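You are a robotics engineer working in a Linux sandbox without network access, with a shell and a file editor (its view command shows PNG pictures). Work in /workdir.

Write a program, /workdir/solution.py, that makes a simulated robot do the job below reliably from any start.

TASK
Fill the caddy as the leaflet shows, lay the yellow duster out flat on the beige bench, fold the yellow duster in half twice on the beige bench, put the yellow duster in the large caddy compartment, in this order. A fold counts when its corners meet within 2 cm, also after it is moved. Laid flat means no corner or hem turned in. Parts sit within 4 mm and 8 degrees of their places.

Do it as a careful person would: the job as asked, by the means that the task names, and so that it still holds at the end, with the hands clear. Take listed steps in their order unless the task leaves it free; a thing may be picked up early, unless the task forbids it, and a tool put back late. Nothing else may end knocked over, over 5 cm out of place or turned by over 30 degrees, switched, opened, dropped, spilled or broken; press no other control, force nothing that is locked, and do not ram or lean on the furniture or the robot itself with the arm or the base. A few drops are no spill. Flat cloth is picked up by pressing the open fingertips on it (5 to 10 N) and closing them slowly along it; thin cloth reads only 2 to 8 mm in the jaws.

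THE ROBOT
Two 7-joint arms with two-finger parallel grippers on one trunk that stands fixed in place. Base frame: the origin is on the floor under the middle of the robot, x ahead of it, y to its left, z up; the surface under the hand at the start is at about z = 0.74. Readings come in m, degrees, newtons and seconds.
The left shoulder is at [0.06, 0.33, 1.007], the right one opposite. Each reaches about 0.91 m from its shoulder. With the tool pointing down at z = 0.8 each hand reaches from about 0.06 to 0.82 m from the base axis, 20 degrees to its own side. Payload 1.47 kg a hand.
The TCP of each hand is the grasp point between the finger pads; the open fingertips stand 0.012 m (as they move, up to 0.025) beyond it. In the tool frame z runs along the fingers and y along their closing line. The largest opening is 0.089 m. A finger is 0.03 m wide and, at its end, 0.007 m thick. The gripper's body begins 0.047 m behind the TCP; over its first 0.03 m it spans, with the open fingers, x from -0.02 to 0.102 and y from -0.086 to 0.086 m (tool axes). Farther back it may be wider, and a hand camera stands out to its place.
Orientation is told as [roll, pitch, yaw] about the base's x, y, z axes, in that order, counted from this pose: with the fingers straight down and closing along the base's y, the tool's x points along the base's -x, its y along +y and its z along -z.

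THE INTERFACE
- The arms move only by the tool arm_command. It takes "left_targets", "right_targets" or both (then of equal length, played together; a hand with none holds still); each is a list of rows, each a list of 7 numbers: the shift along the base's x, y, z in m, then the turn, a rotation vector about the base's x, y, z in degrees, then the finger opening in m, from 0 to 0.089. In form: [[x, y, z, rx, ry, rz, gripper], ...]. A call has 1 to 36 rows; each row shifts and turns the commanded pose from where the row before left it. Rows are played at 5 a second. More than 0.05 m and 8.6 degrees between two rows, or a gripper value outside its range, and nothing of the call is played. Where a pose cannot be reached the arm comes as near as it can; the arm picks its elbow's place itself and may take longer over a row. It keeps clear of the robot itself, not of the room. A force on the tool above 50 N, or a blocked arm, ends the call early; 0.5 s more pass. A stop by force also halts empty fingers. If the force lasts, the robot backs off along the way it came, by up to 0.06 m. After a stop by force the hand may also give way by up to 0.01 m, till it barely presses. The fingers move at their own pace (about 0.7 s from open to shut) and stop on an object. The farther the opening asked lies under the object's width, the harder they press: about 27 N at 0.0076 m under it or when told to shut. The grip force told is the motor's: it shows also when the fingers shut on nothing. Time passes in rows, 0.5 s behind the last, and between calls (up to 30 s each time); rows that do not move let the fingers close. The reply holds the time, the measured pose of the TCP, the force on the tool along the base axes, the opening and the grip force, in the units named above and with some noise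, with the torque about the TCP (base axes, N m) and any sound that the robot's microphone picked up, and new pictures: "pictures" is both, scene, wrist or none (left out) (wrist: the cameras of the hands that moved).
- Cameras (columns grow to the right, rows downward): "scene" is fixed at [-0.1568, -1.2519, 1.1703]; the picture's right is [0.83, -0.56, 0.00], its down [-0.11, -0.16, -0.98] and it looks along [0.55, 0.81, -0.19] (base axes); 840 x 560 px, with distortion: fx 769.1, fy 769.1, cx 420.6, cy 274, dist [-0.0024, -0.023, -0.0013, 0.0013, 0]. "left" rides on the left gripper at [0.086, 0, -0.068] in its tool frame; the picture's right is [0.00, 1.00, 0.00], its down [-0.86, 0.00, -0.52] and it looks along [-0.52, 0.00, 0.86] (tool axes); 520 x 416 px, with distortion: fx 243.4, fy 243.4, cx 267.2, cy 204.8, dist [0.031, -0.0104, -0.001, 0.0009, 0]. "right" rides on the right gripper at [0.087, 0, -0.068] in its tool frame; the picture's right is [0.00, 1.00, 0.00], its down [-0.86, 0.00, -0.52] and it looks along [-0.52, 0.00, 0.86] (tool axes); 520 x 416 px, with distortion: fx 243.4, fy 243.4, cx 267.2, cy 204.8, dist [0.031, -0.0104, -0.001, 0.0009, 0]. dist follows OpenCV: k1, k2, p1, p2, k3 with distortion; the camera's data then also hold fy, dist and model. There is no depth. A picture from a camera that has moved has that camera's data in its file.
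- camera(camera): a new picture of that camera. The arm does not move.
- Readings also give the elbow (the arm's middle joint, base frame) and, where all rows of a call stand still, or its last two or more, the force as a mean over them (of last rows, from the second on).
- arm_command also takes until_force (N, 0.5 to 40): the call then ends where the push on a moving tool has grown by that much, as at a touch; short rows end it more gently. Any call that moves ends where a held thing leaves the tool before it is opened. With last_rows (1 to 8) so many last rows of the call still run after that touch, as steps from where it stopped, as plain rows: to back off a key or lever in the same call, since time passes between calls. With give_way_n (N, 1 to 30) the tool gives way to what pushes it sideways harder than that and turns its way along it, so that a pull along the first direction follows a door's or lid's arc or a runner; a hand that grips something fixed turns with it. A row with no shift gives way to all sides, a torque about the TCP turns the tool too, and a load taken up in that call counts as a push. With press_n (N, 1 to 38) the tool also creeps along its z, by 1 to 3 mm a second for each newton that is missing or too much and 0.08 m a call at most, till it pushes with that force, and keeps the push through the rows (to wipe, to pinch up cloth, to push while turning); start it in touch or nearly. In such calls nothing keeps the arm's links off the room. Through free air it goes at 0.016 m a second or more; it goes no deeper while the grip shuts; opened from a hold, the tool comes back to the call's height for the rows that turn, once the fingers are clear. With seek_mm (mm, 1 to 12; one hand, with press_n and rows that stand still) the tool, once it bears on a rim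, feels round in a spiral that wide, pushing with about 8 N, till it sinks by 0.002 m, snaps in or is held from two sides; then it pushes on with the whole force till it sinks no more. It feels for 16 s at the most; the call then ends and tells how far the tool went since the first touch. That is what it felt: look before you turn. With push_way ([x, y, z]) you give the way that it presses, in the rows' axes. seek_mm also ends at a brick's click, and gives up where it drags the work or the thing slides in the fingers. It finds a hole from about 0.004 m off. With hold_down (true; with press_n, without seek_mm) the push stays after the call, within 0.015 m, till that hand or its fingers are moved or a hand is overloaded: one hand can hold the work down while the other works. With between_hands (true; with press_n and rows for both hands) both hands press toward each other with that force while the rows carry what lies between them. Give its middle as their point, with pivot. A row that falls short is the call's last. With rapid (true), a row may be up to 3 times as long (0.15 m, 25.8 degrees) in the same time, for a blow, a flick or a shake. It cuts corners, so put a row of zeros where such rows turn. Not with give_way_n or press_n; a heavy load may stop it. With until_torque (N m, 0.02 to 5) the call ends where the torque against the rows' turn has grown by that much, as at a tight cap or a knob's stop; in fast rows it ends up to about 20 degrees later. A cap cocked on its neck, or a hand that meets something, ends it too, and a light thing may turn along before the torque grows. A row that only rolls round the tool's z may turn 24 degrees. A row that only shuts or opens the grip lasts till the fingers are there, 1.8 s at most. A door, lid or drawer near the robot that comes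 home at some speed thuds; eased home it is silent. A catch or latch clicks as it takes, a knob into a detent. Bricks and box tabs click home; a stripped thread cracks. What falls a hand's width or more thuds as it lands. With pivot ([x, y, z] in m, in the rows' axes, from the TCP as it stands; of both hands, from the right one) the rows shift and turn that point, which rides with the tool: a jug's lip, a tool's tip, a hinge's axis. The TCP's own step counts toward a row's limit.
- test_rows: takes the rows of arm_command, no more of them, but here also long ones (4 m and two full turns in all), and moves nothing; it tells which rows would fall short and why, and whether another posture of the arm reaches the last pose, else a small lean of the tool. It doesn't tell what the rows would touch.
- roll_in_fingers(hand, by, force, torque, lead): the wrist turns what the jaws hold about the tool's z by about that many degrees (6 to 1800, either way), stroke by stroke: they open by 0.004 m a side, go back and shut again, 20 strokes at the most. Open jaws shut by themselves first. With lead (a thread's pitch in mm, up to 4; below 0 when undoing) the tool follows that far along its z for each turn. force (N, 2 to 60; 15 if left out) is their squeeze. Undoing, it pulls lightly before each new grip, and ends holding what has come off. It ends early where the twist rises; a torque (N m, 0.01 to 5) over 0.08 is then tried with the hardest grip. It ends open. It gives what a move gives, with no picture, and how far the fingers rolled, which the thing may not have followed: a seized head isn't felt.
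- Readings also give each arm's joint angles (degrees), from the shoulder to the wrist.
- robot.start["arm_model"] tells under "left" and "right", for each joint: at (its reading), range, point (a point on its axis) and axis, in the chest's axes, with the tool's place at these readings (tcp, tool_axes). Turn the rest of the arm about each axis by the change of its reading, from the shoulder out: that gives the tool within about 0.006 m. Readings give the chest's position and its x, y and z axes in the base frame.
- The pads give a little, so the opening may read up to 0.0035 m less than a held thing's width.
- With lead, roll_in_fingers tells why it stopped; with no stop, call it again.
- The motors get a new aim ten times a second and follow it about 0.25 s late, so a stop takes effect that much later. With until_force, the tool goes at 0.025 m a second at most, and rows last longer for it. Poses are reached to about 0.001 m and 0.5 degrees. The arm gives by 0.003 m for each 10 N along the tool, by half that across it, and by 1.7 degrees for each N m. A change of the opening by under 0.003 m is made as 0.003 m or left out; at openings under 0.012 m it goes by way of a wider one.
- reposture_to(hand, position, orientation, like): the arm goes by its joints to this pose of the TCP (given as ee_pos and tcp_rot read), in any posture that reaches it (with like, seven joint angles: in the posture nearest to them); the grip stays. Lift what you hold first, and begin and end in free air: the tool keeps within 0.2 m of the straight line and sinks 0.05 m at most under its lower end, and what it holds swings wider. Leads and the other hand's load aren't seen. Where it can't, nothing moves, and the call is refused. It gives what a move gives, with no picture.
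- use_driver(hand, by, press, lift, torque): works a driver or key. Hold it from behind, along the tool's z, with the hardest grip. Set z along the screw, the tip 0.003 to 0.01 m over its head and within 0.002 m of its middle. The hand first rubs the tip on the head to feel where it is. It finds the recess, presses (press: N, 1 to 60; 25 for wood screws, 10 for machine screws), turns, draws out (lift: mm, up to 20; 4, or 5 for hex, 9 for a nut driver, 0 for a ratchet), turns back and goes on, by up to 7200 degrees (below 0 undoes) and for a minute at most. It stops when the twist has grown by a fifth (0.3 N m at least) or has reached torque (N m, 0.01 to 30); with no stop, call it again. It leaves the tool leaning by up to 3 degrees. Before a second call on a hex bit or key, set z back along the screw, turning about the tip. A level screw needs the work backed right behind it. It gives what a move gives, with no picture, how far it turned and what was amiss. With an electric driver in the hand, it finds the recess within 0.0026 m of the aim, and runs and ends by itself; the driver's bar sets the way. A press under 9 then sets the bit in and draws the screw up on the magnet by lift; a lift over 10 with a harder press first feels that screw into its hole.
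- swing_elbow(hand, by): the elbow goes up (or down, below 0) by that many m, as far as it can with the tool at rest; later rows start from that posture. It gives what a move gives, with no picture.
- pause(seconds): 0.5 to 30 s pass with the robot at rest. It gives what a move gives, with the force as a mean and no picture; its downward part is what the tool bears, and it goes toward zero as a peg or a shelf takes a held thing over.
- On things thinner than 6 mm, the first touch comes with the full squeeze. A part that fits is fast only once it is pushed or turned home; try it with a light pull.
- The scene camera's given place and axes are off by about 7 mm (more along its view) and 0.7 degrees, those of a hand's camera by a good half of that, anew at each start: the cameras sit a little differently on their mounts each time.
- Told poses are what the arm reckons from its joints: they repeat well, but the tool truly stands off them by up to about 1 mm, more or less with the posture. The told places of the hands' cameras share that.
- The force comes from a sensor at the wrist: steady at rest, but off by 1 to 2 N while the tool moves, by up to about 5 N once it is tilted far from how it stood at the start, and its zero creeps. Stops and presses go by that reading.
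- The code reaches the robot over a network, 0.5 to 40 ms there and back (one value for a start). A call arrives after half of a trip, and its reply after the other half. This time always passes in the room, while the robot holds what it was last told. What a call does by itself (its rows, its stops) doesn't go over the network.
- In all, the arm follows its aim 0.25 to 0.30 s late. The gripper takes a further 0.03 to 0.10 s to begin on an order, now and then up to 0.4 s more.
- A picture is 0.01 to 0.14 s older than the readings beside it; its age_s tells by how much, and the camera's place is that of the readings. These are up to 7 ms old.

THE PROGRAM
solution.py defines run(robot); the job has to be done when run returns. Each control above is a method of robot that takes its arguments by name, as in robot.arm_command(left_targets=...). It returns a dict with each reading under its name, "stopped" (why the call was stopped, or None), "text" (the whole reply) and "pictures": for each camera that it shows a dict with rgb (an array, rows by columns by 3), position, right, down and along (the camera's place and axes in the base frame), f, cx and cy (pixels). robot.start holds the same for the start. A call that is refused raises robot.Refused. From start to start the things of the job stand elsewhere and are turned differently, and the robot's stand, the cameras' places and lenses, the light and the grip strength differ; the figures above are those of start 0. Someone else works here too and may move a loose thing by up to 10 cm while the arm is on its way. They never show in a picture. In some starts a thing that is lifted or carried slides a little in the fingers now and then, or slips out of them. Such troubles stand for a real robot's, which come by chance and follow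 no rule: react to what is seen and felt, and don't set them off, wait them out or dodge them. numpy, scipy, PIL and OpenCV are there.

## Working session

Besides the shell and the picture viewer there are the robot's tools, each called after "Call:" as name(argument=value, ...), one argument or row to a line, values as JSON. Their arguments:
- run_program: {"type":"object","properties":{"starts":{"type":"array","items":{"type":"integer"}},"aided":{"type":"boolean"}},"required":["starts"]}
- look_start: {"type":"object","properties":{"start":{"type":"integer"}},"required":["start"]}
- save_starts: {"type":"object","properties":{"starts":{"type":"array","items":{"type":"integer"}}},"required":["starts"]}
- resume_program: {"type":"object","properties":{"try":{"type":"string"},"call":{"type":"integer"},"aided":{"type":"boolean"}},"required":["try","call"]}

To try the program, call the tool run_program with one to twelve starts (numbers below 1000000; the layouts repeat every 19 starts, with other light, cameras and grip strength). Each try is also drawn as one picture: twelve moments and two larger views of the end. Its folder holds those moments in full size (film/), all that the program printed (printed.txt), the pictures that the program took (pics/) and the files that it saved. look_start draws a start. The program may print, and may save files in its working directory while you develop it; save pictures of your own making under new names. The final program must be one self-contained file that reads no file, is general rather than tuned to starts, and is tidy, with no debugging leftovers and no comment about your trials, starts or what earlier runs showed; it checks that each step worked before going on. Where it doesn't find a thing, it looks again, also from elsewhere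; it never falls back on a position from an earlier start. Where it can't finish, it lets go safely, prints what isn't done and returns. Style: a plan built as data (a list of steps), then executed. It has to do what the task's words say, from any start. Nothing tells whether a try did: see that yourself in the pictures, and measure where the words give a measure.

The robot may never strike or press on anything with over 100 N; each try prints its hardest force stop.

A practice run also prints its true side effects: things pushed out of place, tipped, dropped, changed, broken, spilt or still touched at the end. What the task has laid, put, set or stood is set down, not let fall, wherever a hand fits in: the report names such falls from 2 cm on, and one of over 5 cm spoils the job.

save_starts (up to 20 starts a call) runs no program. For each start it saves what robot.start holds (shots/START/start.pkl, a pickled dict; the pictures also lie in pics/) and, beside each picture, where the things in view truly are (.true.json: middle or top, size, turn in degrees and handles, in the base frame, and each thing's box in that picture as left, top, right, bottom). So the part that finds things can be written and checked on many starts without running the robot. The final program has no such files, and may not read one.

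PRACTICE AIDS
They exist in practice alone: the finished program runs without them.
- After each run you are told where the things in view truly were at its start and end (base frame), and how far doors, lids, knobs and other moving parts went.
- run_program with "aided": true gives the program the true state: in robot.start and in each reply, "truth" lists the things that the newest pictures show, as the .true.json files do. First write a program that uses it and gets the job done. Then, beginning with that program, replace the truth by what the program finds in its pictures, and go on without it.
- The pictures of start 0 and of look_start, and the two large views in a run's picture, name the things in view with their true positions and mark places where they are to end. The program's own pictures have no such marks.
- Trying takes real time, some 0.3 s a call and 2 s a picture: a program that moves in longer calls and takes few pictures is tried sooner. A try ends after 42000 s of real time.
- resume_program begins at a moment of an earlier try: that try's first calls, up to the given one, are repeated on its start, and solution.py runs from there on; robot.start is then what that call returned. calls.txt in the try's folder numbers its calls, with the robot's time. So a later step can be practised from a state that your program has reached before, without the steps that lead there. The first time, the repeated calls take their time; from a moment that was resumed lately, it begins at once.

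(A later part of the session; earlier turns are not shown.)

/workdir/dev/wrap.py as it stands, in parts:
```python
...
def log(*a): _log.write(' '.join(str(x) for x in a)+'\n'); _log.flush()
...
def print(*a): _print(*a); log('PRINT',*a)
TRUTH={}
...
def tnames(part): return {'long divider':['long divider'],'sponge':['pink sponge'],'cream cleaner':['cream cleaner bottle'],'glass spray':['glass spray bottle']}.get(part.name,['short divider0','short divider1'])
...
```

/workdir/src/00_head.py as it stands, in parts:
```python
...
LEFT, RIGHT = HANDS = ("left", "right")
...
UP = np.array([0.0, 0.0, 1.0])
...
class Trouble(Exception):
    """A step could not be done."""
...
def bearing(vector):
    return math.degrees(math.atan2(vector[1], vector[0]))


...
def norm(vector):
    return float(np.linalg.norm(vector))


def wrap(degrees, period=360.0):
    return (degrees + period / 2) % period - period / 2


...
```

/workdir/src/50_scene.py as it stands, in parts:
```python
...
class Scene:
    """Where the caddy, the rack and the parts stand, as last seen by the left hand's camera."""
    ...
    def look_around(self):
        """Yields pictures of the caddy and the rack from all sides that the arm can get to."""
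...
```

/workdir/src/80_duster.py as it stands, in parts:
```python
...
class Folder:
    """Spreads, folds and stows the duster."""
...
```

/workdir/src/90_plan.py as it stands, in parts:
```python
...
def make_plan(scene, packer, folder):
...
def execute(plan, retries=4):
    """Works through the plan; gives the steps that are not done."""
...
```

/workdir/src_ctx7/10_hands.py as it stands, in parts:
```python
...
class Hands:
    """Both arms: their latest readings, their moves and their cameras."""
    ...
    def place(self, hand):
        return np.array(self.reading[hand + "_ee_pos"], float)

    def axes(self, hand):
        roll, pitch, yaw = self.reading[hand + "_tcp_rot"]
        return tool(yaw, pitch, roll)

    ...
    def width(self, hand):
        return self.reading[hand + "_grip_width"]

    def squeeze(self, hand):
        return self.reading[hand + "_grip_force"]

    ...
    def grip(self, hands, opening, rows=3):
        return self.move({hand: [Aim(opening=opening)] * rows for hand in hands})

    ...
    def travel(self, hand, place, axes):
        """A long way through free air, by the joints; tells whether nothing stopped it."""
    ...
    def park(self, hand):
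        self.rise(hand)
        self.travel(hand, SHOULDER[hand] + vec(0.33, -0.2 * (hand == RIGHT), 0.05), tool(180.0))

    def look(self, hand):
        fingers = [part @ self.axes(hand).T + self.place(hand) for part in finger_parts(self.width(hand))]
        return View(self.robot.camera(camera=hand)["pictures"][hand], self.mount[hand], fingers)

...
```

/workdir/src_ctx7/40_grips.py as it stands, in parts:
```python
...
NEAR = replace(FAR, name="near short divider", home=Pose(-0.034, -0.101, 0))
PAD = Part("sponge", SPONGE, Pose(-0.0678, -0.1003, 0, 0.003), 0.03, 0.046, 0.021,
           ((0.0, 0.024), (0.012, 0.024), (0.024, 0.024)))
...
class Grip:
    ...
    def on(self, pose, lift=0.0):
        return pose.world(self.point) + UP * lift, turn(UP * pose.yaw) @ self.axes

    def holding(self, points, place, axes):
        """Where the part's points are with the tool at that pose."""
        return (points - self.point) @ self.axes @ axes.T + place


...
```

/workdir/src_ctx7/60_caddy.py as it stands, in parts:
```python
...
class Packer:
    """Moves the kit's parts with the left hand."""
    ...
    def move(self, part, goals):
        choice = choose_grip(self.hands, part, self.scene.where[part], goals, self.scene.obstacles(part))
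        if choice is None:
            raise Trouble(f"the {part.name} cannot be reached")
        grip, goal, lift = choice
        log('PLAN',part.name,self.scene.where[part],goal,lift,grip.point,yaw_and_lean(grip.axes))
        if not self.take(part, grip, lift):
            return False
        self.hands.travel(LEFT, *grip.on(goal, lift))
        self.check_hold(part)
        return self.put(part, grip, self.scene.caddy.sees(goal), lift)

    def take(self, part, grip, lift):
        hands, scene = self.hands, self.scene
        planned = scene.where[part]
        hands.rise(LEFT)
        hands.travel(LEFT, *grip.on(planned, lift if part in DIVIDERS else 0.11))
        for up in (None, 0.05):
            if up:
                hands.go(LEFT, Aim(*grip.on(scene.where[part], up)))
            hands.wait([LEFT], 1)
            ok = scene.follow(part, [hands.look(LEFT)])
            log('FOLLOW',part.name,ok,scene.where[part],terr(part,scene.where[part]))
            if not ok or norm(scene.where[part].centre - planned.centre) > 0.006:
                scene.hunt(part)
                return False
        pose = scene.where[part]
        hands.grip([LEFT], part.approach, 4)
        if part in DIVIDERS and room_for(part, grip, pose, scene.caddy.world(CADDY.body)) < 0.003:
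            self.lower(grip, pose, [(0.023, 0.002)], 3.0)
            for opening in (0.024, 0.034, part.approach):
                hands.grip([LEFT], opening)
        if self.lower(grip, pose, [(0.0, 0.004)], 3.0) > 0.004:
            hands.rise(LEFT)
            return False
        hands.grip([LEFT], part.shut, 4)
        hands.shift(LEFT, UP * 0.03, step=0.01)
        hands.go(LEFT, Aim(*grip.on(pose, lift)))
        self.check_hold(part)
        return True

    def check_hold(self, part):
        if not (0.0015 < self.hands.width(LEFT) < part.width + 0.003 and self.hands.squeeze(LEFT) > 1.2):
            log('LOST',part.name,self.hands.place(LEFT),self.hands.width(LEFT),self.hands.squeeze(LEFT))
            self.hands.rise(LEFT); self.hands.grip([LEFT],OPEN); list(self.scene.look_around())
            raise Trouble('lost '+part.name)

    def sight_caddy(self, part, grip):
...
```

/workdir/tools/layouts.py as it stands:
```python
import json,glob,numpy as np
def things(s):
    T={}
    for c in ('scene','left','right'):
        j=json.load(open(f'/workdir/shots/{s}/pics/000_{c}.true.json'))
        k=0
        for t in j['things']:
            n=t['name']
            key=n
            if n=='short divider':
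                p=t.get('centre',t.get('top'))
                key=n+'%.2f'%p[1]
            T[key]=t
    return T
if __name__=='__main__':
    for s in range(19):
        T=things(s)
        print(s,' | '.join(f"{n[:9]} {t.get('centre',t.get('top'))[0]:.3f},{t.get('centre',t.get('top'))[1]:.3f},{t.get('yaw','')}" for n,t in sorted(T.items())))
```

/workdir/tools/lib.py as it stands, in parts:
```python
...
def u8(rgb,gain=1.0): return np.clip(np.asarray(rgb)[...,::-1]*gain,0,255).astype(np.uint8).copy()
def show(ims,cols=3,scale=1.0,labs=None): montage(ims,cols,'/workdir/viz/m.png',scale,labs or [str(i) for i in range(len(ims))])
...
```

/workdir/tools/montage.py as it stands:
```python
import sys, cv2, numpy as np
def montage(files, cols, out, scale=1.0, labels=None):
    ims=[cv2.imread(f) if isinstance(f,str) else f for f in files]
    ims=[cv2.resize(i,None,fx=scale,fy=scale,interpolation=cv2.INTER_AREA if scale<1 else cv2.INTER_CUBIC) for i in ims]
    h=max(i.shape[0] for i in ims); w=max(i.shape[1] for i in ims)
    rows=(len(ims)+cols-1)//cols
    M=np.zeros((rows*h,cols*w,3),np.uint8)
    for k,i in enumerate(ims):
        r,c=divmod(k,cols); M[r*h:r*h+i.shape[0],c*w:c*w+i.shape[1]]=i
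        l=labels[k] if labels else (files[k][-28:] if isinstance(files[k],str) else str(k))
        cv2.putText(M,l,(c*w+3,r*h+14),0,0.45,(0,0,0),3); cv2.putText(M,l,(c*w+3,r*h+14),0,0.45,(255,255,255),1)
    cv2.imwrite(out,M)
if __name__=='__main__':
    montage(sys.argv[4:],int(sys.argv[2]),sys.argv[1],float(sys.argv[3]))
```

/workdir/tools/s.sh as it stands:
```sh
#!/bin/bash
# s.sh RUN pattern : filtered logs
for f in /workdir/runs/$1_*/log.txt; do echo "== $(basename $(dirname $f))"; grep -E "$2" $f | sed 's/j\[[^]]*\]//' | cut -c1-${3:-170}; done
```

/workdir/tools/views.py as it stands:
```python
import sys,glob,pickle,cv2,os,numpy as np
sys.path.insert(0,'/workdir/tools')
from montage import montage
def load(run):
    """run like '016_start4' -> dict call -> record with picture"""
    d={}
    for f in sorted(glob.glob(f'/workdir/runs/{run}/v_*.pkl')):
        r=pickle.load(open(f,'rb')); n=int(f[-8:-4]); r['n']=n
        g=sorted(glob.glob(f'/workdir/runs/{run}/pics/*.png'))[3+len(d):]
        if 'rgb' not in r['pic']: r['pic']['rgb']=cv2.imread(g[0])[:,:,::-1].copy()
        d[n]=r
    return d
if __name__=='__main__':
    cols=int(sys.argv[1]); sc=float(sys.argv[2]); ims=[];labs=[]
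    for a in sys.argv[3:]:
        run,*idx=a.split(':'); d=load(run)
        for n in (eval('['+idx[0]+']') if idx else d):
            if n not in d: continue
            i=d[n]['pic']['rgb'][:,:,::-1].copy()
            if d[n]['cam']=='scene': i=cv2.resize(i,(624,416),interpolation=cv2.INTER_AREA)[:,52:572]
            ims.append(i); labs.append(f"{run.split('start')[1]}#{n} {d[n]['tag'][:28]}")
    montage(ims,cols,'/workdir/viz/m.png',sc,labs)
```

```bash
cd /workdir && tail -32 runs/058_start29/log.txt | grep -vE 'look_from|park' | sed 's/j\[[^]]*\]//' | cut -c1-210 | head -12; python - <<'EOF'
exec(open('/workdir/tools/lib.py').read())
d=load('058_start29'); ns=list(d)[-6:]
print([t for t in d[ns[-1]]['truth'] if 'cream' in t['name'] or 'long' in t['name']])
show([u8(d[n]['pic']['rgb']) for n in ns],3,0.9)
EOF
```

```text
  #161 camera left take<fit<execute
FOLLOW cream cleaner True (522.4,607.2,-157.00) (0.1,-0.9,-2.00)
  #162 234s/198 grip<take<fit l:[0.5212 0.6078 0.9287] [ -0.3 -0.1 -37.2] F[-0.2 0.  0.3] T[-0.01 -0.04 -0.01] w0.05 
  #163 235s/198 lower<take<fit l:[0.5221 0.6073 0.9287] [ -0.3  0. -36.6] F[0. 0. 0.6] T[ 0.  -0.02 -0.02] w0.05 
  #164 238s/200 lower<take<fit l:[0.5221 0.6072 0.8795] [ -0.3  0. -36.7] F[ 0.1 -0.3 0.3] T[ 0.03 0.01 -0.01] w0.05 
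  #165 240s/201 grip<take<fit l:[0.522 0.6069 0.8794] [ 0.1  0. -36.7] F[ 0.1 -0.1 0.1] T[ 0.  0.01 -0.01] w0.0267 
  #166 241s/203 take<fit<execute l:[0.5222 0.6075 0.9095] [ 0.1  0. -36.7] F[ 0.2 0.1 -1.8] T[-0.02 0.03 -0.01] w0.0267 
  #167 242s/203 take<fit<execute l:[0.5227 0.607 1.027 ] [ -0.1 -0.2 -37.2] F[ 0.1 -0.1 -0.1] T[ 0.02 0.  -0.01] w0.0  stopped in row 3 (left hand): the held thing left the tool; the commanded pose is now the m
LOST cream cleaner [0.5227 0.607  1.027 ] 0.0 22.7
  #168 244s/204 grip<check_hold<take l:[0.5229 0.607 1.0273] [ 0.  -0.2 -37.2] F[-0.1 -0.5 0. ] T[ 0.06 -0.01 -0.02] w0.0888 
PRINT Could not put the cream cleaner in its place: lost cream cleaner.
PRINT Not done: put the cream cleaner in its place; put the glass spray in its place; lay the duster out flat; fold the duster in half; fold the duster in half again; put the duster in the large compartment.
[{'name': 'long divider', 'centre': [0.711, 0.38, 0.766], 'size': [0.199, 0.003, 0.044], 'yaw': 178.0, 'tilt': 0, 'foot_top_z': [0.744, 0.788]}, {'name': 'cream cleaner bottle', 'centre': [0.605, 0.647, 0.763], 'size': [0.05, 0.046, 0.142], 'yaw': 114.0, 'tilt': 90, 'foot_top_z': [0.739, 0.787]}]
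```

View /workdir/viz/m.png

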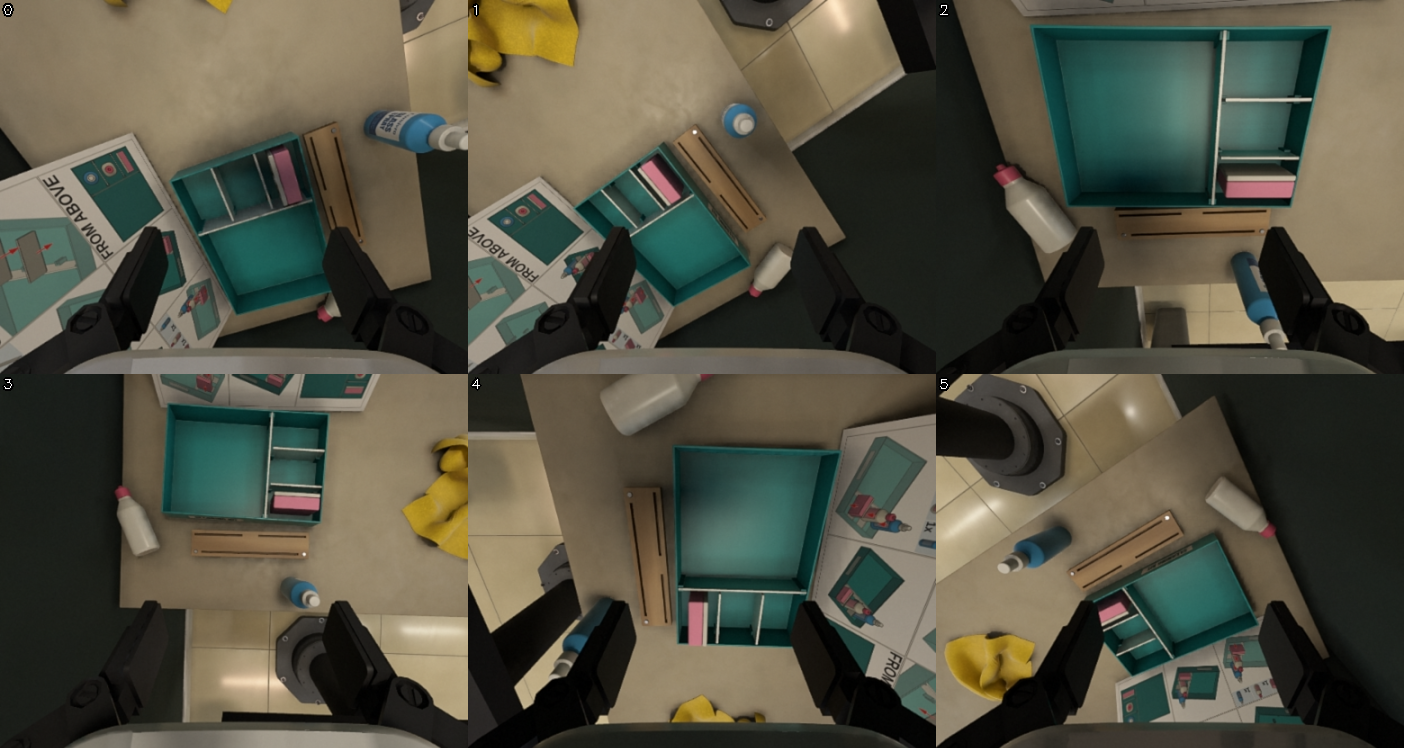

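```bash
cd /workdir && cp src/60_caddy.py /tmp/60_before.py && python - <<'EOF'
p='/workdir/src/60_caddy.py'; s=open(p).read()
s=s.replace('''        self.hands.travel(LEFT, *grip.on(goal, lift))
''','''        tin(self.hands,part,grip,'lifted')
        self.hands.travel(LEFT, *grip.on(goal, lift))
        tin(self.hands,part,grip,'carried')
''')
s=s.replace('''        hands.grip([LEFT], part.shut, 4)
''','''        hands.grip([LEFT], part.shut, 4)
        tin(self.hands,part,grip,'gripped')
''')
s=s.replace('''list(self.scene.look_around())
            raise Trouble('lost '+part.name)''','''list(self.scene.look_around())
            log('LIES',[{k:v for k,v in TRUTH[n].items() if k not in('size','name')} for n in tnames(part) if n in TRUTH],self.scene.caddy,self.scene.rack)
            raise Trouble('lost '+part.name)''')
s=s.replace('''            hands.look(LEFT)
            raise Trouble('blocked')
''','''            tin(self.hands,part,grip,'blocked')
            raise Trouble('blocked')
        tin(self.hands,part,grip,'down')
''')
open(p,'w').write(s)
p='/workdir/src/40_grips.py'; s=open(p).read()
s=s.replace("0.03, 0.046, 0.021,","0.03, 0.046, 0.014,")
open(p,'w').write(s)
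EOF
cat >> dev/wrap.py <<'EOF'
def tin(H,part,grip,tag):
    H.look(LEFT); ts=[TRUTH[n] for n in tnames(part) if n in TRUTH]
    if not ts: return
    mid=UP*(part.shape.top-ts[0]['size'][2]/2); c=grip.holding(mid,H.place(LEFT),H.axes(LEFT))
    t=min(ts,key=lambda t:norm(c-t['centre'])); d=(np.array(t['centre'])-c)@H.axes(LEFT)*1000
    yaw=wrap(t['yaw']+90-bearing((H.axes(LEFT)@grip.axes.T)[:,0]))
    log('INHAND',part.name,tag,np.round(d,1),'yaw',round(yaw),'tilt',t.get('tilt'),'w',H.width(LEFT),H.squeeze(LEFT),'BIG' if norm(d)>3.5 or t.get('tilt',0)>2 else '')
EOF
cat > dev/c.py <<'EOF'
def run(robot):
    H=Hands(robot); S=Scene(H); F=Folder(H,S)
    H.park(RIGHT)
    execute(make_plan(S,Packer(H,S),F)[:-4],1)
EOF
tools/b.sh dev/c.py
```

```text
(no output)
```

Call:
run_program(
  starts=[100,101,102,103,104,105,106,107,108,109,110,111],
  aided=true,
)

```text
start 100: the program ran to its end; ended at 292 s after 230 calls; force stops 0; side effects: none; picture: runs/062_start100/film.png
truly, at the start (base frame, m): caddy middle [0.708, 0.44, 0.765], turned -89.0 degrees; long divider middle [0.544, 0.41, 0.765], turned -90.0 degrees; short divider middle [0.579, 0.476, 0.765], turned -90.0 degrees; short divider middle [0.579, 0.344, 0.765], turned -90.0 degrees; glass spray bottle middle [0.477, 0.217, 0.816], turned 55.0 degrees; cream cleaner bottle middle [0.463, 0.535, 0.811], turned -171.0 degrees; pink sponge middle [0.485, 0.324, 0.77], turned -73.0 degrees; yellow duster middle [0.657, -0.018, 0.756], its own corners [[0.739, 0.042, 0.741], [0.768, -0.059, 0.741], [0.52, -0.044, 0.741], [0.643, 0.101, 0.741]], 40% lying open; beige bench top [0.73, -0.28, 0.74], turned -90.0 degrees; large caddy compartment top [0.708, 0.494, 0.743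], turned -89.0 degrees
truly, at the end (base frame, m): caddy middle [0.71, 0.44, 0.765], turned -89.0 degrees; long divider middle [0.711, 0.394, 0.766], turned -179.0 degrees; short divider middle [0.677, 0.339, 0.766], turned -89.0 degrees; short divider middle [0.745, 0.339, 0.766], turned -89.0 degrees; glass spray bottle middle [0.779, 0.343, 0.82], turned -87.0 degrees; cream cleaner bottle middle [0.714, 0.339, 0.815], turned -89.0 degrees; pink sponge middle [0.643, 0.34, 0.774], turned -89.0 degrees; yellow duster middle [0.657, -0.018, 0.756], its own corners [[0.739, 0.042, 0.741], [0.768, -0.059, 0.741], [0.52, -0.044, 0.741], [0.643, 0.101, 0.741]], 40% lying open; beige bench top [0.73, -0.28, 0.74], turned -90.0 degrees; large caddy compartment top [0.709, 0.494, 0.743], turned -89.0 degrees; leaflet middle [0.93, 0.401, 0.873], turned -89.0 degrees

start 101: the program ran to its end; ended at 294 s after 239 calls; force stops 0; side effects: none; picture: runs/062_start101/film.png
truly, at the start (base frame, m): caddy middle [0.516, 0.277, 0.765], turned -91.0 degrees; long divider middle [0.344, 0.31, 0.765], turned -90.0 degrees; short divider middle [0.379, 0.376, 0.765], turned -90.0 degrees; short divider middle [0.379, 0.244, 0.765], turned -90.0 degrees; glass spray bottle middle [0.266, 0.065, 0.816], turned 151.0 degrees; cream cleaner bottle middle [0.266, 0.286, 0.811], turned 172.0 degrees; pink sponge middle [0.302, 0.515, 0.77], turned 37.0 degrees; yellow duster middle [0.484, -0.109, 0.755], its own corners [[0.541, -0.049, 0.743], [0.599, -0.139, 0.741], [0.389, -0.112, 0.741], [0.429, 0.029, 0.741]], 41% lying open; beige bench top [0.53, -0.38, 0.74], turned -90.0 degrees; large caddy compartment top [0.516, 0.331, 0.743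], turned -91.0 degrees; leaflet middle [0.734, 0.31, 0.873], turned -90.0 degrees
truly, at the end (base frame, m): caddy middle [0.516, 0.277, 0.765], turned -91.0 degrees; long divider middle [0.516, 0.231, 0.766], turned 180.0 degrees; short divider middle [0.481, 0.176, 0.766], turned 89.0 degrees; short divider middle [0.549, 0.175, 0.766], turned -90.0 degrees; glass spray bottle middle [0.583, 0.176, 0.82], turned -97.0 degrees; cream cleaner bottle middle [0.517, 0.178, 0.815], turned -93.0 degrees; pink sponge middle [0.448, 0.179, 0.774], turned -91.0 degrees; yellow duster middle [0.484, -0.109, 0.755], its own corners [[0.541, -0.049, 0.743], [0.599, -0.139, 0.741], [0.389, -0.112, 0.741], [0.429, 0.029, 0.741]], 41% lying open; beige bench top [0.53, -0.38, 0.74], turned -90.0 degrees; large caddy compartment top [0.517, 0.331, 0.743], turned -91.0 degrees; leaflet middle [0.734, 0.31, 0.873], turned -90.0 degrees

start 102: the program ran to its end; ended at 288 s after 231 calls; force stops 0; side effects: none; picture: runs/062_start102/film.png
truly, at the start (base frame, m): caddy middle [0.65, 0.412, 0.765], turned -89.0 degrees; long divider middle [0.494, 0.36, 0.765], turned -90.0 degrees; short divider middle [0.529, 0.426, 0.765], turned -90.0 degrees; short divider middle [0.529, 0.294, 0.765], turned -90.0 degrees; glass spray bottle middle [0.388, 0.131, 0.816], turned 117.0 degrees; cream cleaner bottle middle [0.429, 0.312, 0.811], turned -50.0 degrees; pink sponge middle [0.425, 0.469, 0.77], turned -73.0 degrees; yellow duster middle [0.572, -0.124, 0.754], its own corners [[0.629, -0.033, 0.742], [0.684, -0.114, 0.741], [0.456, -0.186, 0.741], [0.489, -0.023, 0.741]], 42% lying open; beige bench top [0.68, -0.33, 0.74], turned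 -90.0 degrees; large caddy compartment top [0.649, 0.466, 0.743], turned -89.0 degrees
truly, at the end (base frame, m): caddy middle [0.656, 0.413, 0.765], turned -89.0 degrees; long divider middle [0.657, 0.367, 0.766], turned 1.0 degrees; short divider middle [0.624, 0.311, 0.766], turned 91.0 degrees; short divider middle [0.692, 0.313, 0.766], turned -89.0 degrees; glass spray bottle middle [0.726, 0.316, 0.82], turned -88.0 degrees; cream cleaner bottle middle [0.661, 0.312, 0.815], turned -90.0 degrees; pink sponge middle [0.59, 0.312, 0.774], turned -89.0 degrees; yellow duster middle [0.572, -0.124, 0.754], its own corners [[0.629, -0.033, 0.742], [0.684, -0.114, 0.741], [0.456, -0.186, 0.741], [0.489, -0.023, 0.741]], 42% lying open; beige bench top [0.68, -0.33, 0.74], turned -90.0 degrees; large caddy compartment top [0.655, 0.467, 0.743], turned -89.0 degrees; leaflet middle [0.874, 0.359, 0.873], turned -89.0 degrees

start 103: the program ran to its end; ended at 317 s after 237 calls; force stops 0; side effects: none; picture: runs/062_start103/film.png
truly, at the start (base frame, m): caddy middle [0.72, 0.41, 0.765], turned -90.0 degrees; long divider middle [0.544, 0.41, 0.765], turned -90.0 degrees; short divider middle [0.579, 0.476, 0.765], turned -90.0 degrees; short divider middle [0.579, 0.344, 0.765], turned -90.0 degrees; glass spray bottle middle [0.494, 0.25, 0.816], turned 73.0 degrees; cream cleaner bottle middle [0.464, 0.323, 0.811], turned 174.0 degrees; pink sponge middle [0.468, 0.408, 0.77], turned -100.0 degrees; yellow duster middle [0.698, 0.001, 0.756], its own corners [[0.752, 0.065, 0.741], [0.795, -0.027, 0.741], [0.556, -0.037, 0.741], [0.717, 0.089, 0.741]], 32% lying open; beige bench top [0.73, -0.28, 0.74], turned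 -90.0 degrees; large caddy compartment top [0.72, 0.464, 0.743], turned -90.0 degrees
truly, at the end (base frame, m): caddy middle [0.72, 0.411, 0.765], turned -90.0 degrees; long divider middle [0.72, 0.365, 0.766], turned -180.0 degrees; short divider middle [0.686, 0.31, 0.766], turned 90.0 degrees; short divider middle [0.754, 0.31, 0.766], turned 90.0 degrees; glass spray bottle middle [0.789, 0.309, 0.82], turned -89.0 degrees; cream cleaner bottle middle [0.718, 0.313, 0.815], turned -93.0 degrees; pink sponge middle [0.652, 0.31, 0.774], turned -90.0 degrees; yellow duster middle [0.698, 0.001, 0.756], its own corners [[0.752, 0.065, 0.741], [0.795, -0.027, 0.741], [0.556, -0.037, 0.741], [0.717, 0.089, 0.741]], 32% lying open; beige bench top [0.73, -0.28, 0.74], turned -90.0 degrees; large caddy compartment top [0.72, 0.465, 0.743], turned -90.0 degrees; leaflet middle [0.934, 0.41, 0.873], turned -90.0 degrees

start 104: the program ran to its end; ended at 289 s after 234 calls; force stops 0; side effects: none; picture: runs/062_start104/film.png
truly, at the start (base frame, m): caddy middle [0.562, 0.346, 0.765], turned -89.0 degrees; long divider middle [0.394, 0.36, 0.765], turned -90.0 degrees; short divider middle [0.429, 0.426, 0.765], turned -90.0 degrees; short divider middle [0.429, 0.294, 0.765], turned -90.0 degrees; glass spray bottle middle [0.318, 0.144, 0.816], turned 154.0 degrees; cream cleaner bottle middle [0.401, 0.561, 0.811], turned 145.0 degrees; pink sponge middle [0.344, 0.295, 0.77], turned -81.0 degrees; yellow duster middle [0.504, -0.068, 0.756], its own corners [[0.578, -0.021, 0.741], [0.619, -0.115, 0.741], [0.399, -0.081, 0.741], [0.487, 0.032, 0.741]], 36% lying open; beige bench top [0.58, -0.33, 0.74], turned -90.0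 degrees; large caddy compartment top [0.561, 0.4, 0.743], turned -89.0 degrees; leaflet middle [0.784, 0.344, 0.873], turned -91.0 degrees
truly, at the end (base frame, m): caddy middle [0.561, 0.346, 0.765], turned -89.0 degrees; long divider middle [0.562, 0.301, 0.766], turned -179.0 degrees; short divider middle [0.529, 0.245, 0.766], turned 91.0 degrees; short divider middle [0.597, 0.246, 0.766], turned -89.0 degrees; glass spray bottle middle [0.63, 0.247, 0.82], turned -80.0 degrees; cream cleaner bottle middle [0.564, 0.248, 0.815], turned -87.0 degrees; pink sponge middle [0.495, 0.246, 0.774], turned -89.0 degrees; yellow duster middle [0.504, -0.068, 0.756], its own corners [[0.578, -0.021, 0.741], [0.619, -0.115, 0.741], [0.399, -0.081, 0.741], [0.487, 0.032, 0.741]], 36% lying open; beige bench top [0.58, -0.33, 0.74], turned -90.0 degrees; large caddy compartment top [0.56, 0.4, 0.743], turned -89.0 degrees; leaflet middle [0.784, 0.344, 0.873], turned -91.0 degrees

start 105: the program ran to its end; ended at 76 s after 64 calls; force stops 0; side effects: none; picture: runs/062_start105/film.png
truly, at the start (base frame, m): caddy middle [0.712, 0.426, 0.765], turned -92.0 degrees; long divider middle [0.544, 0.41, 0.765], turned -90.0 degrees; short divider middle [0.579, 0.476, 0.765], turned -90.0 degrees; short divider middle [0.579, 0.344, 0.765], turned -90.0 degrees; glass spray bottle middle [0.473, 0.32, 0.816], turned 35.0 degrees; cream cleaner bottle middle [0.521, 0.608, 0.811], turned 111.0 degrees; pink sponge middle [0.475, 0.416, 0.77], turned -88.0 degrees; yellow duster middle [0.682, -0.029, 0.755], its own corners [[0.761, 0.038, 0.741], [0.803, -0.065, 0.741], [0.58, -0.041, 0.741], [0.642, 0.094, 0.741]], 40% lying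 open; beige bench top [0.73, -0.28, 0.74], turned -90.0 degrees; large caddy compartment top [0.714, 0.48, 0.743], turned -92.0 degrees
truly, at the end (base frame, m): caddy middle [0.712, 0.426, 0.765], turned -92.0 degrees; long divider middle [0.709, 0.395, 0.761], turned -146.0 degrees; short divider middle [0.579, 0.476, 0.765], turned -90.0 degrees; short divider middle [0.579, 0.344, 0.765], turned -90.0 degrees; glass spray bottle middle [0.473, 0.32, 0.816], turned 35.0 degrees; cream cleaner bottle middle [0.521, 0.608, 0.811], turned 111.0 degrees; pink sponge middle [0.475, 0.416, 0.77], turned -88.0 degrees; yellow duster middle [0.682, -0.029, 0.755], its own corners [[0.761, 0.038, 0.741], [0.803, -0.065, 0.741], [0.58, -0.041, 0.741], [0.642, 0.094, 0.741]], 40% lying open; beige bench top [0.73, -0.28, 0.74], turned -90.0 degrees; large caddy compartment top [0.714, 0.48, 0.743], turned -92.0 degrees
Could not put the long divider in its place: lost long divider.

start 106: the program ran to its end; ended at 326 s after 267 calls; force stops 0; side effects: none; picture: runs/062_start106/film.png
truly, at the start (base frame, m): caddy middle [0.62, 0.41, 0.765], turned -90.0 degrees; long divider middle [0.444, 0.41, 0.765], turned -90.0 degrees; short divider middle [0.479, 0.476, 0.765], turned -90.0 degrees; short divider middle [0.479, 0.344, 0.765], turned -90.0 degrees; glass spray bottle middle [0.387, 0.31, 0.816], turned -43.0 degrees; cream cleaner bottle middle [0.448, 0.591, 0.811], turned 69.0 degrees; pink sponge middle [0.396, 0.421, 0.77], turned -100.0 degrees; yellow duster middle [0.525, -0.057, 0.757], its own corners [[0.58, 0.012, 0.742], [0.641, -0.052, 0.743], [0.409, -0.121, 0.741], [0.492, 0.028, 0.752]], 37% lying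 open; beige bench top [0.63, -0.28, 0.74], turned -90.0 degrees; large caddy compartment top [0.62, 0.464, 0.743], turned -90.0 degrees
truly, at the end (base frame, m): caddy middle [0.619, 0.41, 0.765], turned -90.0 degrees; long divider middle [0.619, 0.364, 0.766], turned -180.0 degrees; short divider middle [0.585, 0.31, 0.766], turned -90.0 degrees; short divider middle [0.653, 0.31, 0.766], turned 90.0 degrees; glass spray bottle middle [0.685, 0.307, 0.82], turned -92.0 degrees; cream cleaner bottle middle [0.62, 0.309, 0.815], turned -89.0 degrees; pink sponge middle [0.553, 0.307, 0.774], turned -90.0 degrees; yellow duster middle [0.525, -0.057, 0.757], its own corners [[0.58, 0.012, 0.742], [0.641, -0.052, 0.743], [0.409, -0.121, 0.741], [0.492, 0.028, 0.752]], 37% lying open; beige bench top [0.63, -0.28, 0.74], turned -90.0 degrees; large caddy compartment top [0.619, 0.464, 0.743], turned -90.0 degrees; leaflet middle [0.834, 0.41, 0.873], turned -90.0 degrees

start 107: the program ran to its end; ended at 282 s after 234 calls; force stops 0; side effects: none; picture: runs/062_start107/film.png
truly, at the start (base frame, m): caddy middle [0.67, 0.36, 0.765], turned -90.0 degrees; long divider middle [0.494, 0.36, 0.765], turned -90.0 degrees; short divider middle [0.529, 0.426, 0.765], turned -90.0 degrees; short divider middle [0.529, 0.294, 0.765], turned -90.0 degrees; glass spray bottle middle [0.592, 0.572, 0.816], turned -27.0 degrees; cream cleaner bottle middle [0.42, 0.539, 0.811], turned -168.0 degrees; pink sponge middle [0.424, 0.184, 0.77], turned -71.0 degrees; yellow duster middle [0.63, -0.08, 0.755], its own corners [[0.724, -0.024, 0.741], [0.755, -0.111, 0.741], [0.509, -0.161, 0.741], [0.584, 0.029, 0.741]], 39% lying open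; beige bench top [0.68, -0.33, 0.74], turned -90.0 degrees; large caddy compartment top [0.67, 0.414, 0.743], turned -90.0 degrees; leaflet middle [0.884, 0.36, 0.873], turned -90.0 degrees
truly, at the end (base frame, m): caddy middle [0.671, 0.361, 0.765], turned -90.0 degrees; long divider middle [0.671, 0.315, 0.766], turned -180.0 degrees; short divider middle [0.637, 0.26, 0.766], turned 90.0 degrees; short divider middle [0.705, 0.26, 0.766], turned -90.0 degrees; glass spray bottle middle [0.741, 0.257, 0.82], turned -93.0 degrees; cream cleaner bottle middle [0.673, 0.261, 0.815], turned -97.0 degrees; pink sponge middle [0.603, 0.263, 0.774], turned -90.0 degrees; yellow duster middle [0.63, -0.08, 0.755], its own corners [[0.724, -0.024, 0.741], [0.755, -0.111, 0.741], [0.509, -0.161, 0.741], [0.584, 0.029, 0.741]], 39% lying open; beige bench top [0.68, -0.33, 0.74], turned -90.0 degrees; large caddy compartment top [0.671, 0.415, 0.743], turned -90.0 degrees; leaflet middle [0.884, 0.36, 0.873], turned -90.0 degrees

start 108: the program ran to its end; ended at 303 s after 237 calls; force stops 0; side effects: none; picture: runs/062_start108/film.png
truly, at the start (base frame, m): caddy middle [0.57, 0.46, 0.765], turned -90.0 degrees; long divider middle [0.394, 0.46, 0.765], turned -90.0 degrees; short divider middle [0.429, 0.526, 0.765], turned -90.0 degrees; short divider middle [0.429, 0.394, 0.765], turned -90.0 degrees; glass spray bottle middle [0.332, 0.345, 0.816], turned 164.0 degrees; cream cleaner bottle middle [0.338, 0.617, 0.811], turned -140.0 degrees; pink sponge middle [0.333, 0.425, 0.77], turned 161.0 degrees; yellow duster middle [0.463, 0.045, 0.755], its own corners [[0.538, 0.106, 0.746], [0.581, 0.006, 0.741], [0.338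, 0.015, 0.741], [0.434, 0.155, 0.741]], 39% lying open; beige bench top [0.58, -0.23, 0.74], turned -90.0 degrees; large caddy compartment top [0.57, 0.514, 0.743], turned -90.0 degrees; leaflet middle [0.79, 0.448, 0.873], turned -90.0 degrees
truly, at the end (base frame, m): caddy middle [0.567, 0.461, 0.765], turned -90.0 degrees; long divider middle [0.567, 0.415, 0.766], turned -180.0 degrees; short divider middle [0.533, 0.361, 0.766], turned -89.0 degrees; short divider middle [0.601, 0.361, 0.766], turned -90.0 degrees; glass spray bottle middle [0.634, 0.363, 0.82], turned -89.0 degrees; cream cleaner bottle middle [0.567, 0.363, 0.815], turned -92.0 degrees; pink sponge middle [0.499, 0.361, 0.774], turned -90.0 degrees; yellow duster middle [0.463, 0.045, 0.755], its own corners [[0.538, 0.106, 0.746], [0.581, 0.006, 0.741], [0.338, 0.015, 0.741], [0.434, 0.155, 0.741]], 39% lying open; beige bench top [0.58, -0.23, 0.74], turned -90.0 degrees; large caddy compartment top [0.567, 0.515, 0.743], turned -90.0 degrees; leaflet middle [0.79, 0.448, 0.873], turned -90.0 degrees

start 109: the program ran to its end; ended at 294 s after 239 calls; force stops 0; side effects: none; picture: runs/062_start109/film.png
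truly, at the start (base frame, m): caddy middle [0.52, 0.46, 0.765], turned -90.0 degrees; long divider middle [0.344, 0.46, 0.765], turned -90.0 degrees; short divider middle [0.379, 0.526, 0.765], turned -90.0 degrees; short divider middle [0.379, 0.394, 0.765], turned -90.0 degrees; glass spray bottle middle [0.273, 0.223, 0.816], turned -165.0 degrees; cream cleaner bottle middle [0.338, 0.665, 0.811], turned -159.0 degrees; pink sponge middle [0.282, 0.423, 0.77], turned 104.0 degrees; yellow duster middle [0.482, 0.012, 0.755], its own corners [[0.55, 0.06, 0.743], [0.588, -0.022, 0.741], [0.362, -0.095, 0.744], [0.442, 0.159, 0.741]], 44% lying open; beige bench top [0.53, -0.23, 0.74], turned -90.0 degrees; large caddy compartment top [0.52, 0.514, 0.743], turned -90.0 degrees
truly, at the end (base frame, m): caddy middle [0.52, 0.46, 0.765], turned -90.0 degrees; long divider middle [0.52, 0.415, 0.766], turned -180.0 degrees; short divider middle [0.486, 0.359, 0.766], turned -90.0 degrees; short divider middle [0.554, 0.36, 0.766], turned -90.0 degrees; glass spray bottle middle [0.588, 0.363, 0.82], turned -90.0 degrees; cream cleaner bottle middle [0.522, 0.364, 0.815], turned -99.0 degrees; pink sponge middle [0.453, 0.361, 0.774], turned -90.0 degrees; yellow duster middle [0.482, 0.012, 0.755], its own corners [[0.55, 0.06, 0.743], [0.588, -0.022, 0.741], [0.362, -0.095, 0.744], [0.442, 0.159, 0.741]], 44% lying open; beige bench top [0.53, -0.23, 0.74], turned -90.0 degrees; large caddy compartment top [0.52, 0.514, 0.743], turned -90.0 degrees; leaflet middle [0.734, 0.46, 0.873], turned -90.0 degrees

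start 110: the program ran to its end; ended at 266 s after 221 calls; force stops 0; side effects: none; picture: runs/062_start110/film.png
truly, at the start (base frame, m): caddy middle [0.62, 0.41, 0.765], turned -90.0 degrees; long divider middle [0.444, 0.41, 0.765], turned -90.0 degrees; short divider middle [0.479, 0.476, 0.765], turned -90.0 degrees; short divider middle [0.479, 0.344, 0.765], turned -90.0 degrees; glass spray bottle middle [0.393, 0.277, 0.816], turned 11.0 degrees; cream cleaner bottle middle [0.452, 0.6, 0.811], turned 1.0 degrees; pink sponge middle [0.375, 0.454, 0.77], turned 114.0 degrees; yellow duster middle [0.498, -0.036, 0.755], its own corners [[0.552, 0.03, 0.745], [0.612, -0.047, 0.741], [0.406, -0.166, 0.741], [0.433, 0.079, 0.741]], 38% lying open; beige bench top [0.63, -0.28, 0.74], turned -90.0 degrees; large caddy compartment top [0.62, 0.464, 0.743], turned -90.0 degrees; leaflet middle [0.841, 0.431, 0.873], turned -90.0 degrees
truly, at the end (base frame, m): caddy middle [0.62, 0.411, 0.765], turned -90.0 degrees; long divider middle [0.621, 0.365, 0.766], turned -180.0 degrees; short divider middle [0.587, 0.31, 0.766], turned -90.0 degrees; short divider middle [0.655, 0.31, 0.766], turned 90.0 degrees; glass spray bottle middle [0.691, 0.31, 0.82], turned -93.0 degrees; cream cleaner bottle middle [0.611, 0.305, 0.815], turned -91.0 degrees; pink sponge middle [0.554, 0.313, 0.774], turned -90.0 degrees; yellow duster middle [0.498, -0.036, 0.755], its own corners [[0.552, 0.03, 0.745], [0.612, -0.047, 0.741], [0.406, -0.166, 0.741], [0.433, 0.079, 0.741]], 38% lying open; beige bench top [0.63, -0.28, 0.74], turned -90.0 degrees; large caddy compartment top [0.62, 0.465, 0.743], turned -90.0 degrees; leaflet middle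 [0.841, 0.431, 0.873], turned -90.0 degrees

start 111: the program ran to its end; ended at 294 s after 236 calls; force stops 0; side effects: none; picture: runs/062_start111/film.png
truly, at the start (base frame, m): caddy middle [0.52, 0.51, 0.765], turned -90.0 degrees; long divider middle [0.344, 0.51, 0.765], turned -90.0 degrees; short divider middle [0.379, 0.576, 0.765], turned -90.0 degrees; short divider middle [0.379, 0.444, 0.765], turned -90.0 degrees; glass spray bottle middle [0.271, 0.252, 0.816], turned 86.0 degrees; cream cleaner bottle middle [0.278, 0.668, 0.811], turned -139.0 degrees; pink sponge middle [0.374, 0.703, 0.77], turned 97.0 degrees; yellow duster middle [0.469, 0.072, 0.756], its own corners [[0.544, 0.152, 0.741], [0.591, 0.053, 0.741], [0.354, 0.055, 0.743], [0.439, 0.182, 0.741]], 38% lying open; beige bench top [0.53, -0.18, 0.74], turned -90.0 degrees; large caddy compartment top [0.52, 0.564, 0.743], turned -90.0 degrees; leaflet middle [0.734, 0.51, 0.873], turned -90.0 degrees
truly, at the end (base frame, m): caddy middle [0.519, 0.51, 0.765], turned -90.0 degrees; long divider middle [0.52, 0.464, 0.766], turned -180.0 degrees; short divider middle [0.486, 0.409, 0.766], turned -90.0 degrees; short divider middle [0.553, 0.409, 0.766], turned -90.0 degrees; glass spray bottle middle [0.587, 0.41, 0.82], turned -92.0 degrees; cream cleaner bottle middle [0.52, 0.411, 0.815], turned -89.0 degrees; pink sponge middle [0.451, 0.405, 0.774], turned -90.0 degrees; yellow duster middle [0.469, 0.072, 0.756], its own corners [[0.544, 0.152, 0.741], [0.591, 0.053, 0.741], [0.354, 0.055, 0.743], [0.439, 0.182, 0.741]], 38% lying open; beige bench top [0.53, -0.18, 0.74], turned -90.0 degrees; large caddy compartment top [0.519,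 0.564, 0.743], turned -90.0 degrees; leaflet middle [0.734, 0.51, 0.873], turned -90.0 degrees; folded blue t-shirt middle [0.38, -0.86, 0.771], turned -89.0 degrees; folded blue t-shirt middle [0.39, -0.855, 0.75], turned -91.0 degrees
```

```bash
cd /workdir; tools/s.sh 062 'BIG|LOST|LIES|left the tool|Error' 330 | sed 's/ F\[.*stopped/ stopped/; s/; the commanded.*//'
```

```text
== 062_start100
INHAND glass spray down [-0.4  0.1  3.5] yaw 2 tilt 1 w 0.0257 25.7 BIG
== 062_start101
== 062_start102
== 062_start103
INHAND long divider lifted [0.8 0.7 3.6] yaw 0 tilt 0 w 0.0028 23.0 BIG
INHAND long divider carried [ 1.7 -0.2  3.7] yaw 0 tilt 0 w 0.0028 23.3 BIG
INHAND long divider down [1.1 0.5 6.5] yaw 0 tilt 0 w 0.0028 22.7 BIG
INHAND sponge carried [0.2 0.8 4. ] yaw 0 tilt 0 w 0.0176 7.4 BIG
INHAND sponge down [-0.6  1.   4.1] yaw 0 tilt 0 w 0.0176 8.5 BIG
INHAND glass spray down [ 1.1 -0.9  5. ] yaw 1 tilt 0 w 0.0256 25.5 BIG
== 062_start104
== 062_start105
INHAND long divider lifted [-0.9 -0.3 23.7] yaw 0 tilt 0 w 0.0027 25.3 BIG
INHAND long divider carried [-0.   0.4 23.9] yaw 0 tilt 0 w 0.0027 25.5 BIG
  #41 50s/47 put<fit<execute l:[0.71  0.3808 0.8864] [ 0.  0. 178.] stopped in row 2 (left hand): the held thing left the tool
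LOST long divider [0.7101 0.3805 0.8549] 0.0 23.1
LIES [{'centre': [0.709, 0.395, 0.761], 'yaw': -146.0, 'tilt': 90, 'foot_top_z': [0.744, 0.777]}] (711.8,426.3,-2.19) (560.6,409.8,0.00)
== 062_start106
== 062_start107
INHAND far short divider down [ 0.3 -0.   5.2] yaw 0 tilt 0 w 0.0029 25.0 BIG
INHAND cream cleaner carried [ 1.7 -0.3  5.2] yaw -8 tilt 1 w 0.0264 28.2 BIG
INHAND cream cleaner down [ 2.3 -0.6  4.8] yaw -7 tilt 0 w 0.0264 28.1 BIG
INHAND glass spray carried [ 2.5 -0.5 10.7] yaw -3 tilt 2 w 0.0253 27.8 BIG
INHAND glass spray down [ 2.1 -0.8 10. ] yaw -3 tilt 2 w 0.0253 27.7 BIG
== 062_start108
INHAND long divider down [ 1.2 -0.7  3.9] yaw 1 tilt 0 w 0.0027 24.6 BIG
INHAND far short divider lifted [1.  0.7 4.7] yaw 1 tilt 0 w 0.0027 24.6 BIG
INHAND far short divider carried [1.5 0.3 4.3] yaw 0 tilt 1 w 0.0027 25.0 BIG
INHAND far short divider down [1.  0.5 4.6] yaw 0 tilt 0 w 0.0032 25.3 BIG
INHAND near short divider carried [1.4 1.  3.3] yaw 1 tilt 1 w 0.0027 24.8 BIG
INHAND near short divider down [1.9 0.9 3.2] yaw 1 tilt 1 w 0.0027 24.8 BIG
== 062_start109
INHAND glass spray gripped [ 4.  -0.9  1.2] yaw 1 tilt 0 w 0.0256 28.0 BIG
INHAND glass spray lifted [ 3.6 -0.4  1.3] yaw 1 tilt 0 w 0.0256 27.8 BIG
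INHAND glass spray down [ 4.3 -0.2  1. ] yaw 1 tilt 0 w 0.0256 28.2 BIG
== 062_start110
INHAND glass spray carried [3.4 0.  0.9] yaw -4 tilt 0 w 0.0257 23.2 BIG
== 062_start111
INHAND far short divider lifted [ 1.2 -0.2  4.3] yaw 0 tilt 0 w 0.0029 19.0 BIG
INHAND far short divider carried [1.  0.8 4.6] yaw 0 tilt 0 w 0.0029 19.3 BIG
INHAND far short divider down [1.3 0.4 4.3] yaw 0 tilt 0 w 0.0029 19.0 BIG
INHAND sponge gripped [-5.3 -0.6  0. ] yaw 0 tilt 0 w 0.018 10.5 BIG
INHAND sponge lifted [-5.  -0.2  0.4] yaw 0 tilt 0 w 0.018 10.7 BIG
INHAND sponge carried [-3.9  0.4 -0.1] yaw 0 tilt 0 w 0.018 9.9 BIG
INHAND sponge down [-3.4  1.2  0.1] yaw 0 tilt 0 w 0.018 10.5 BIG
```

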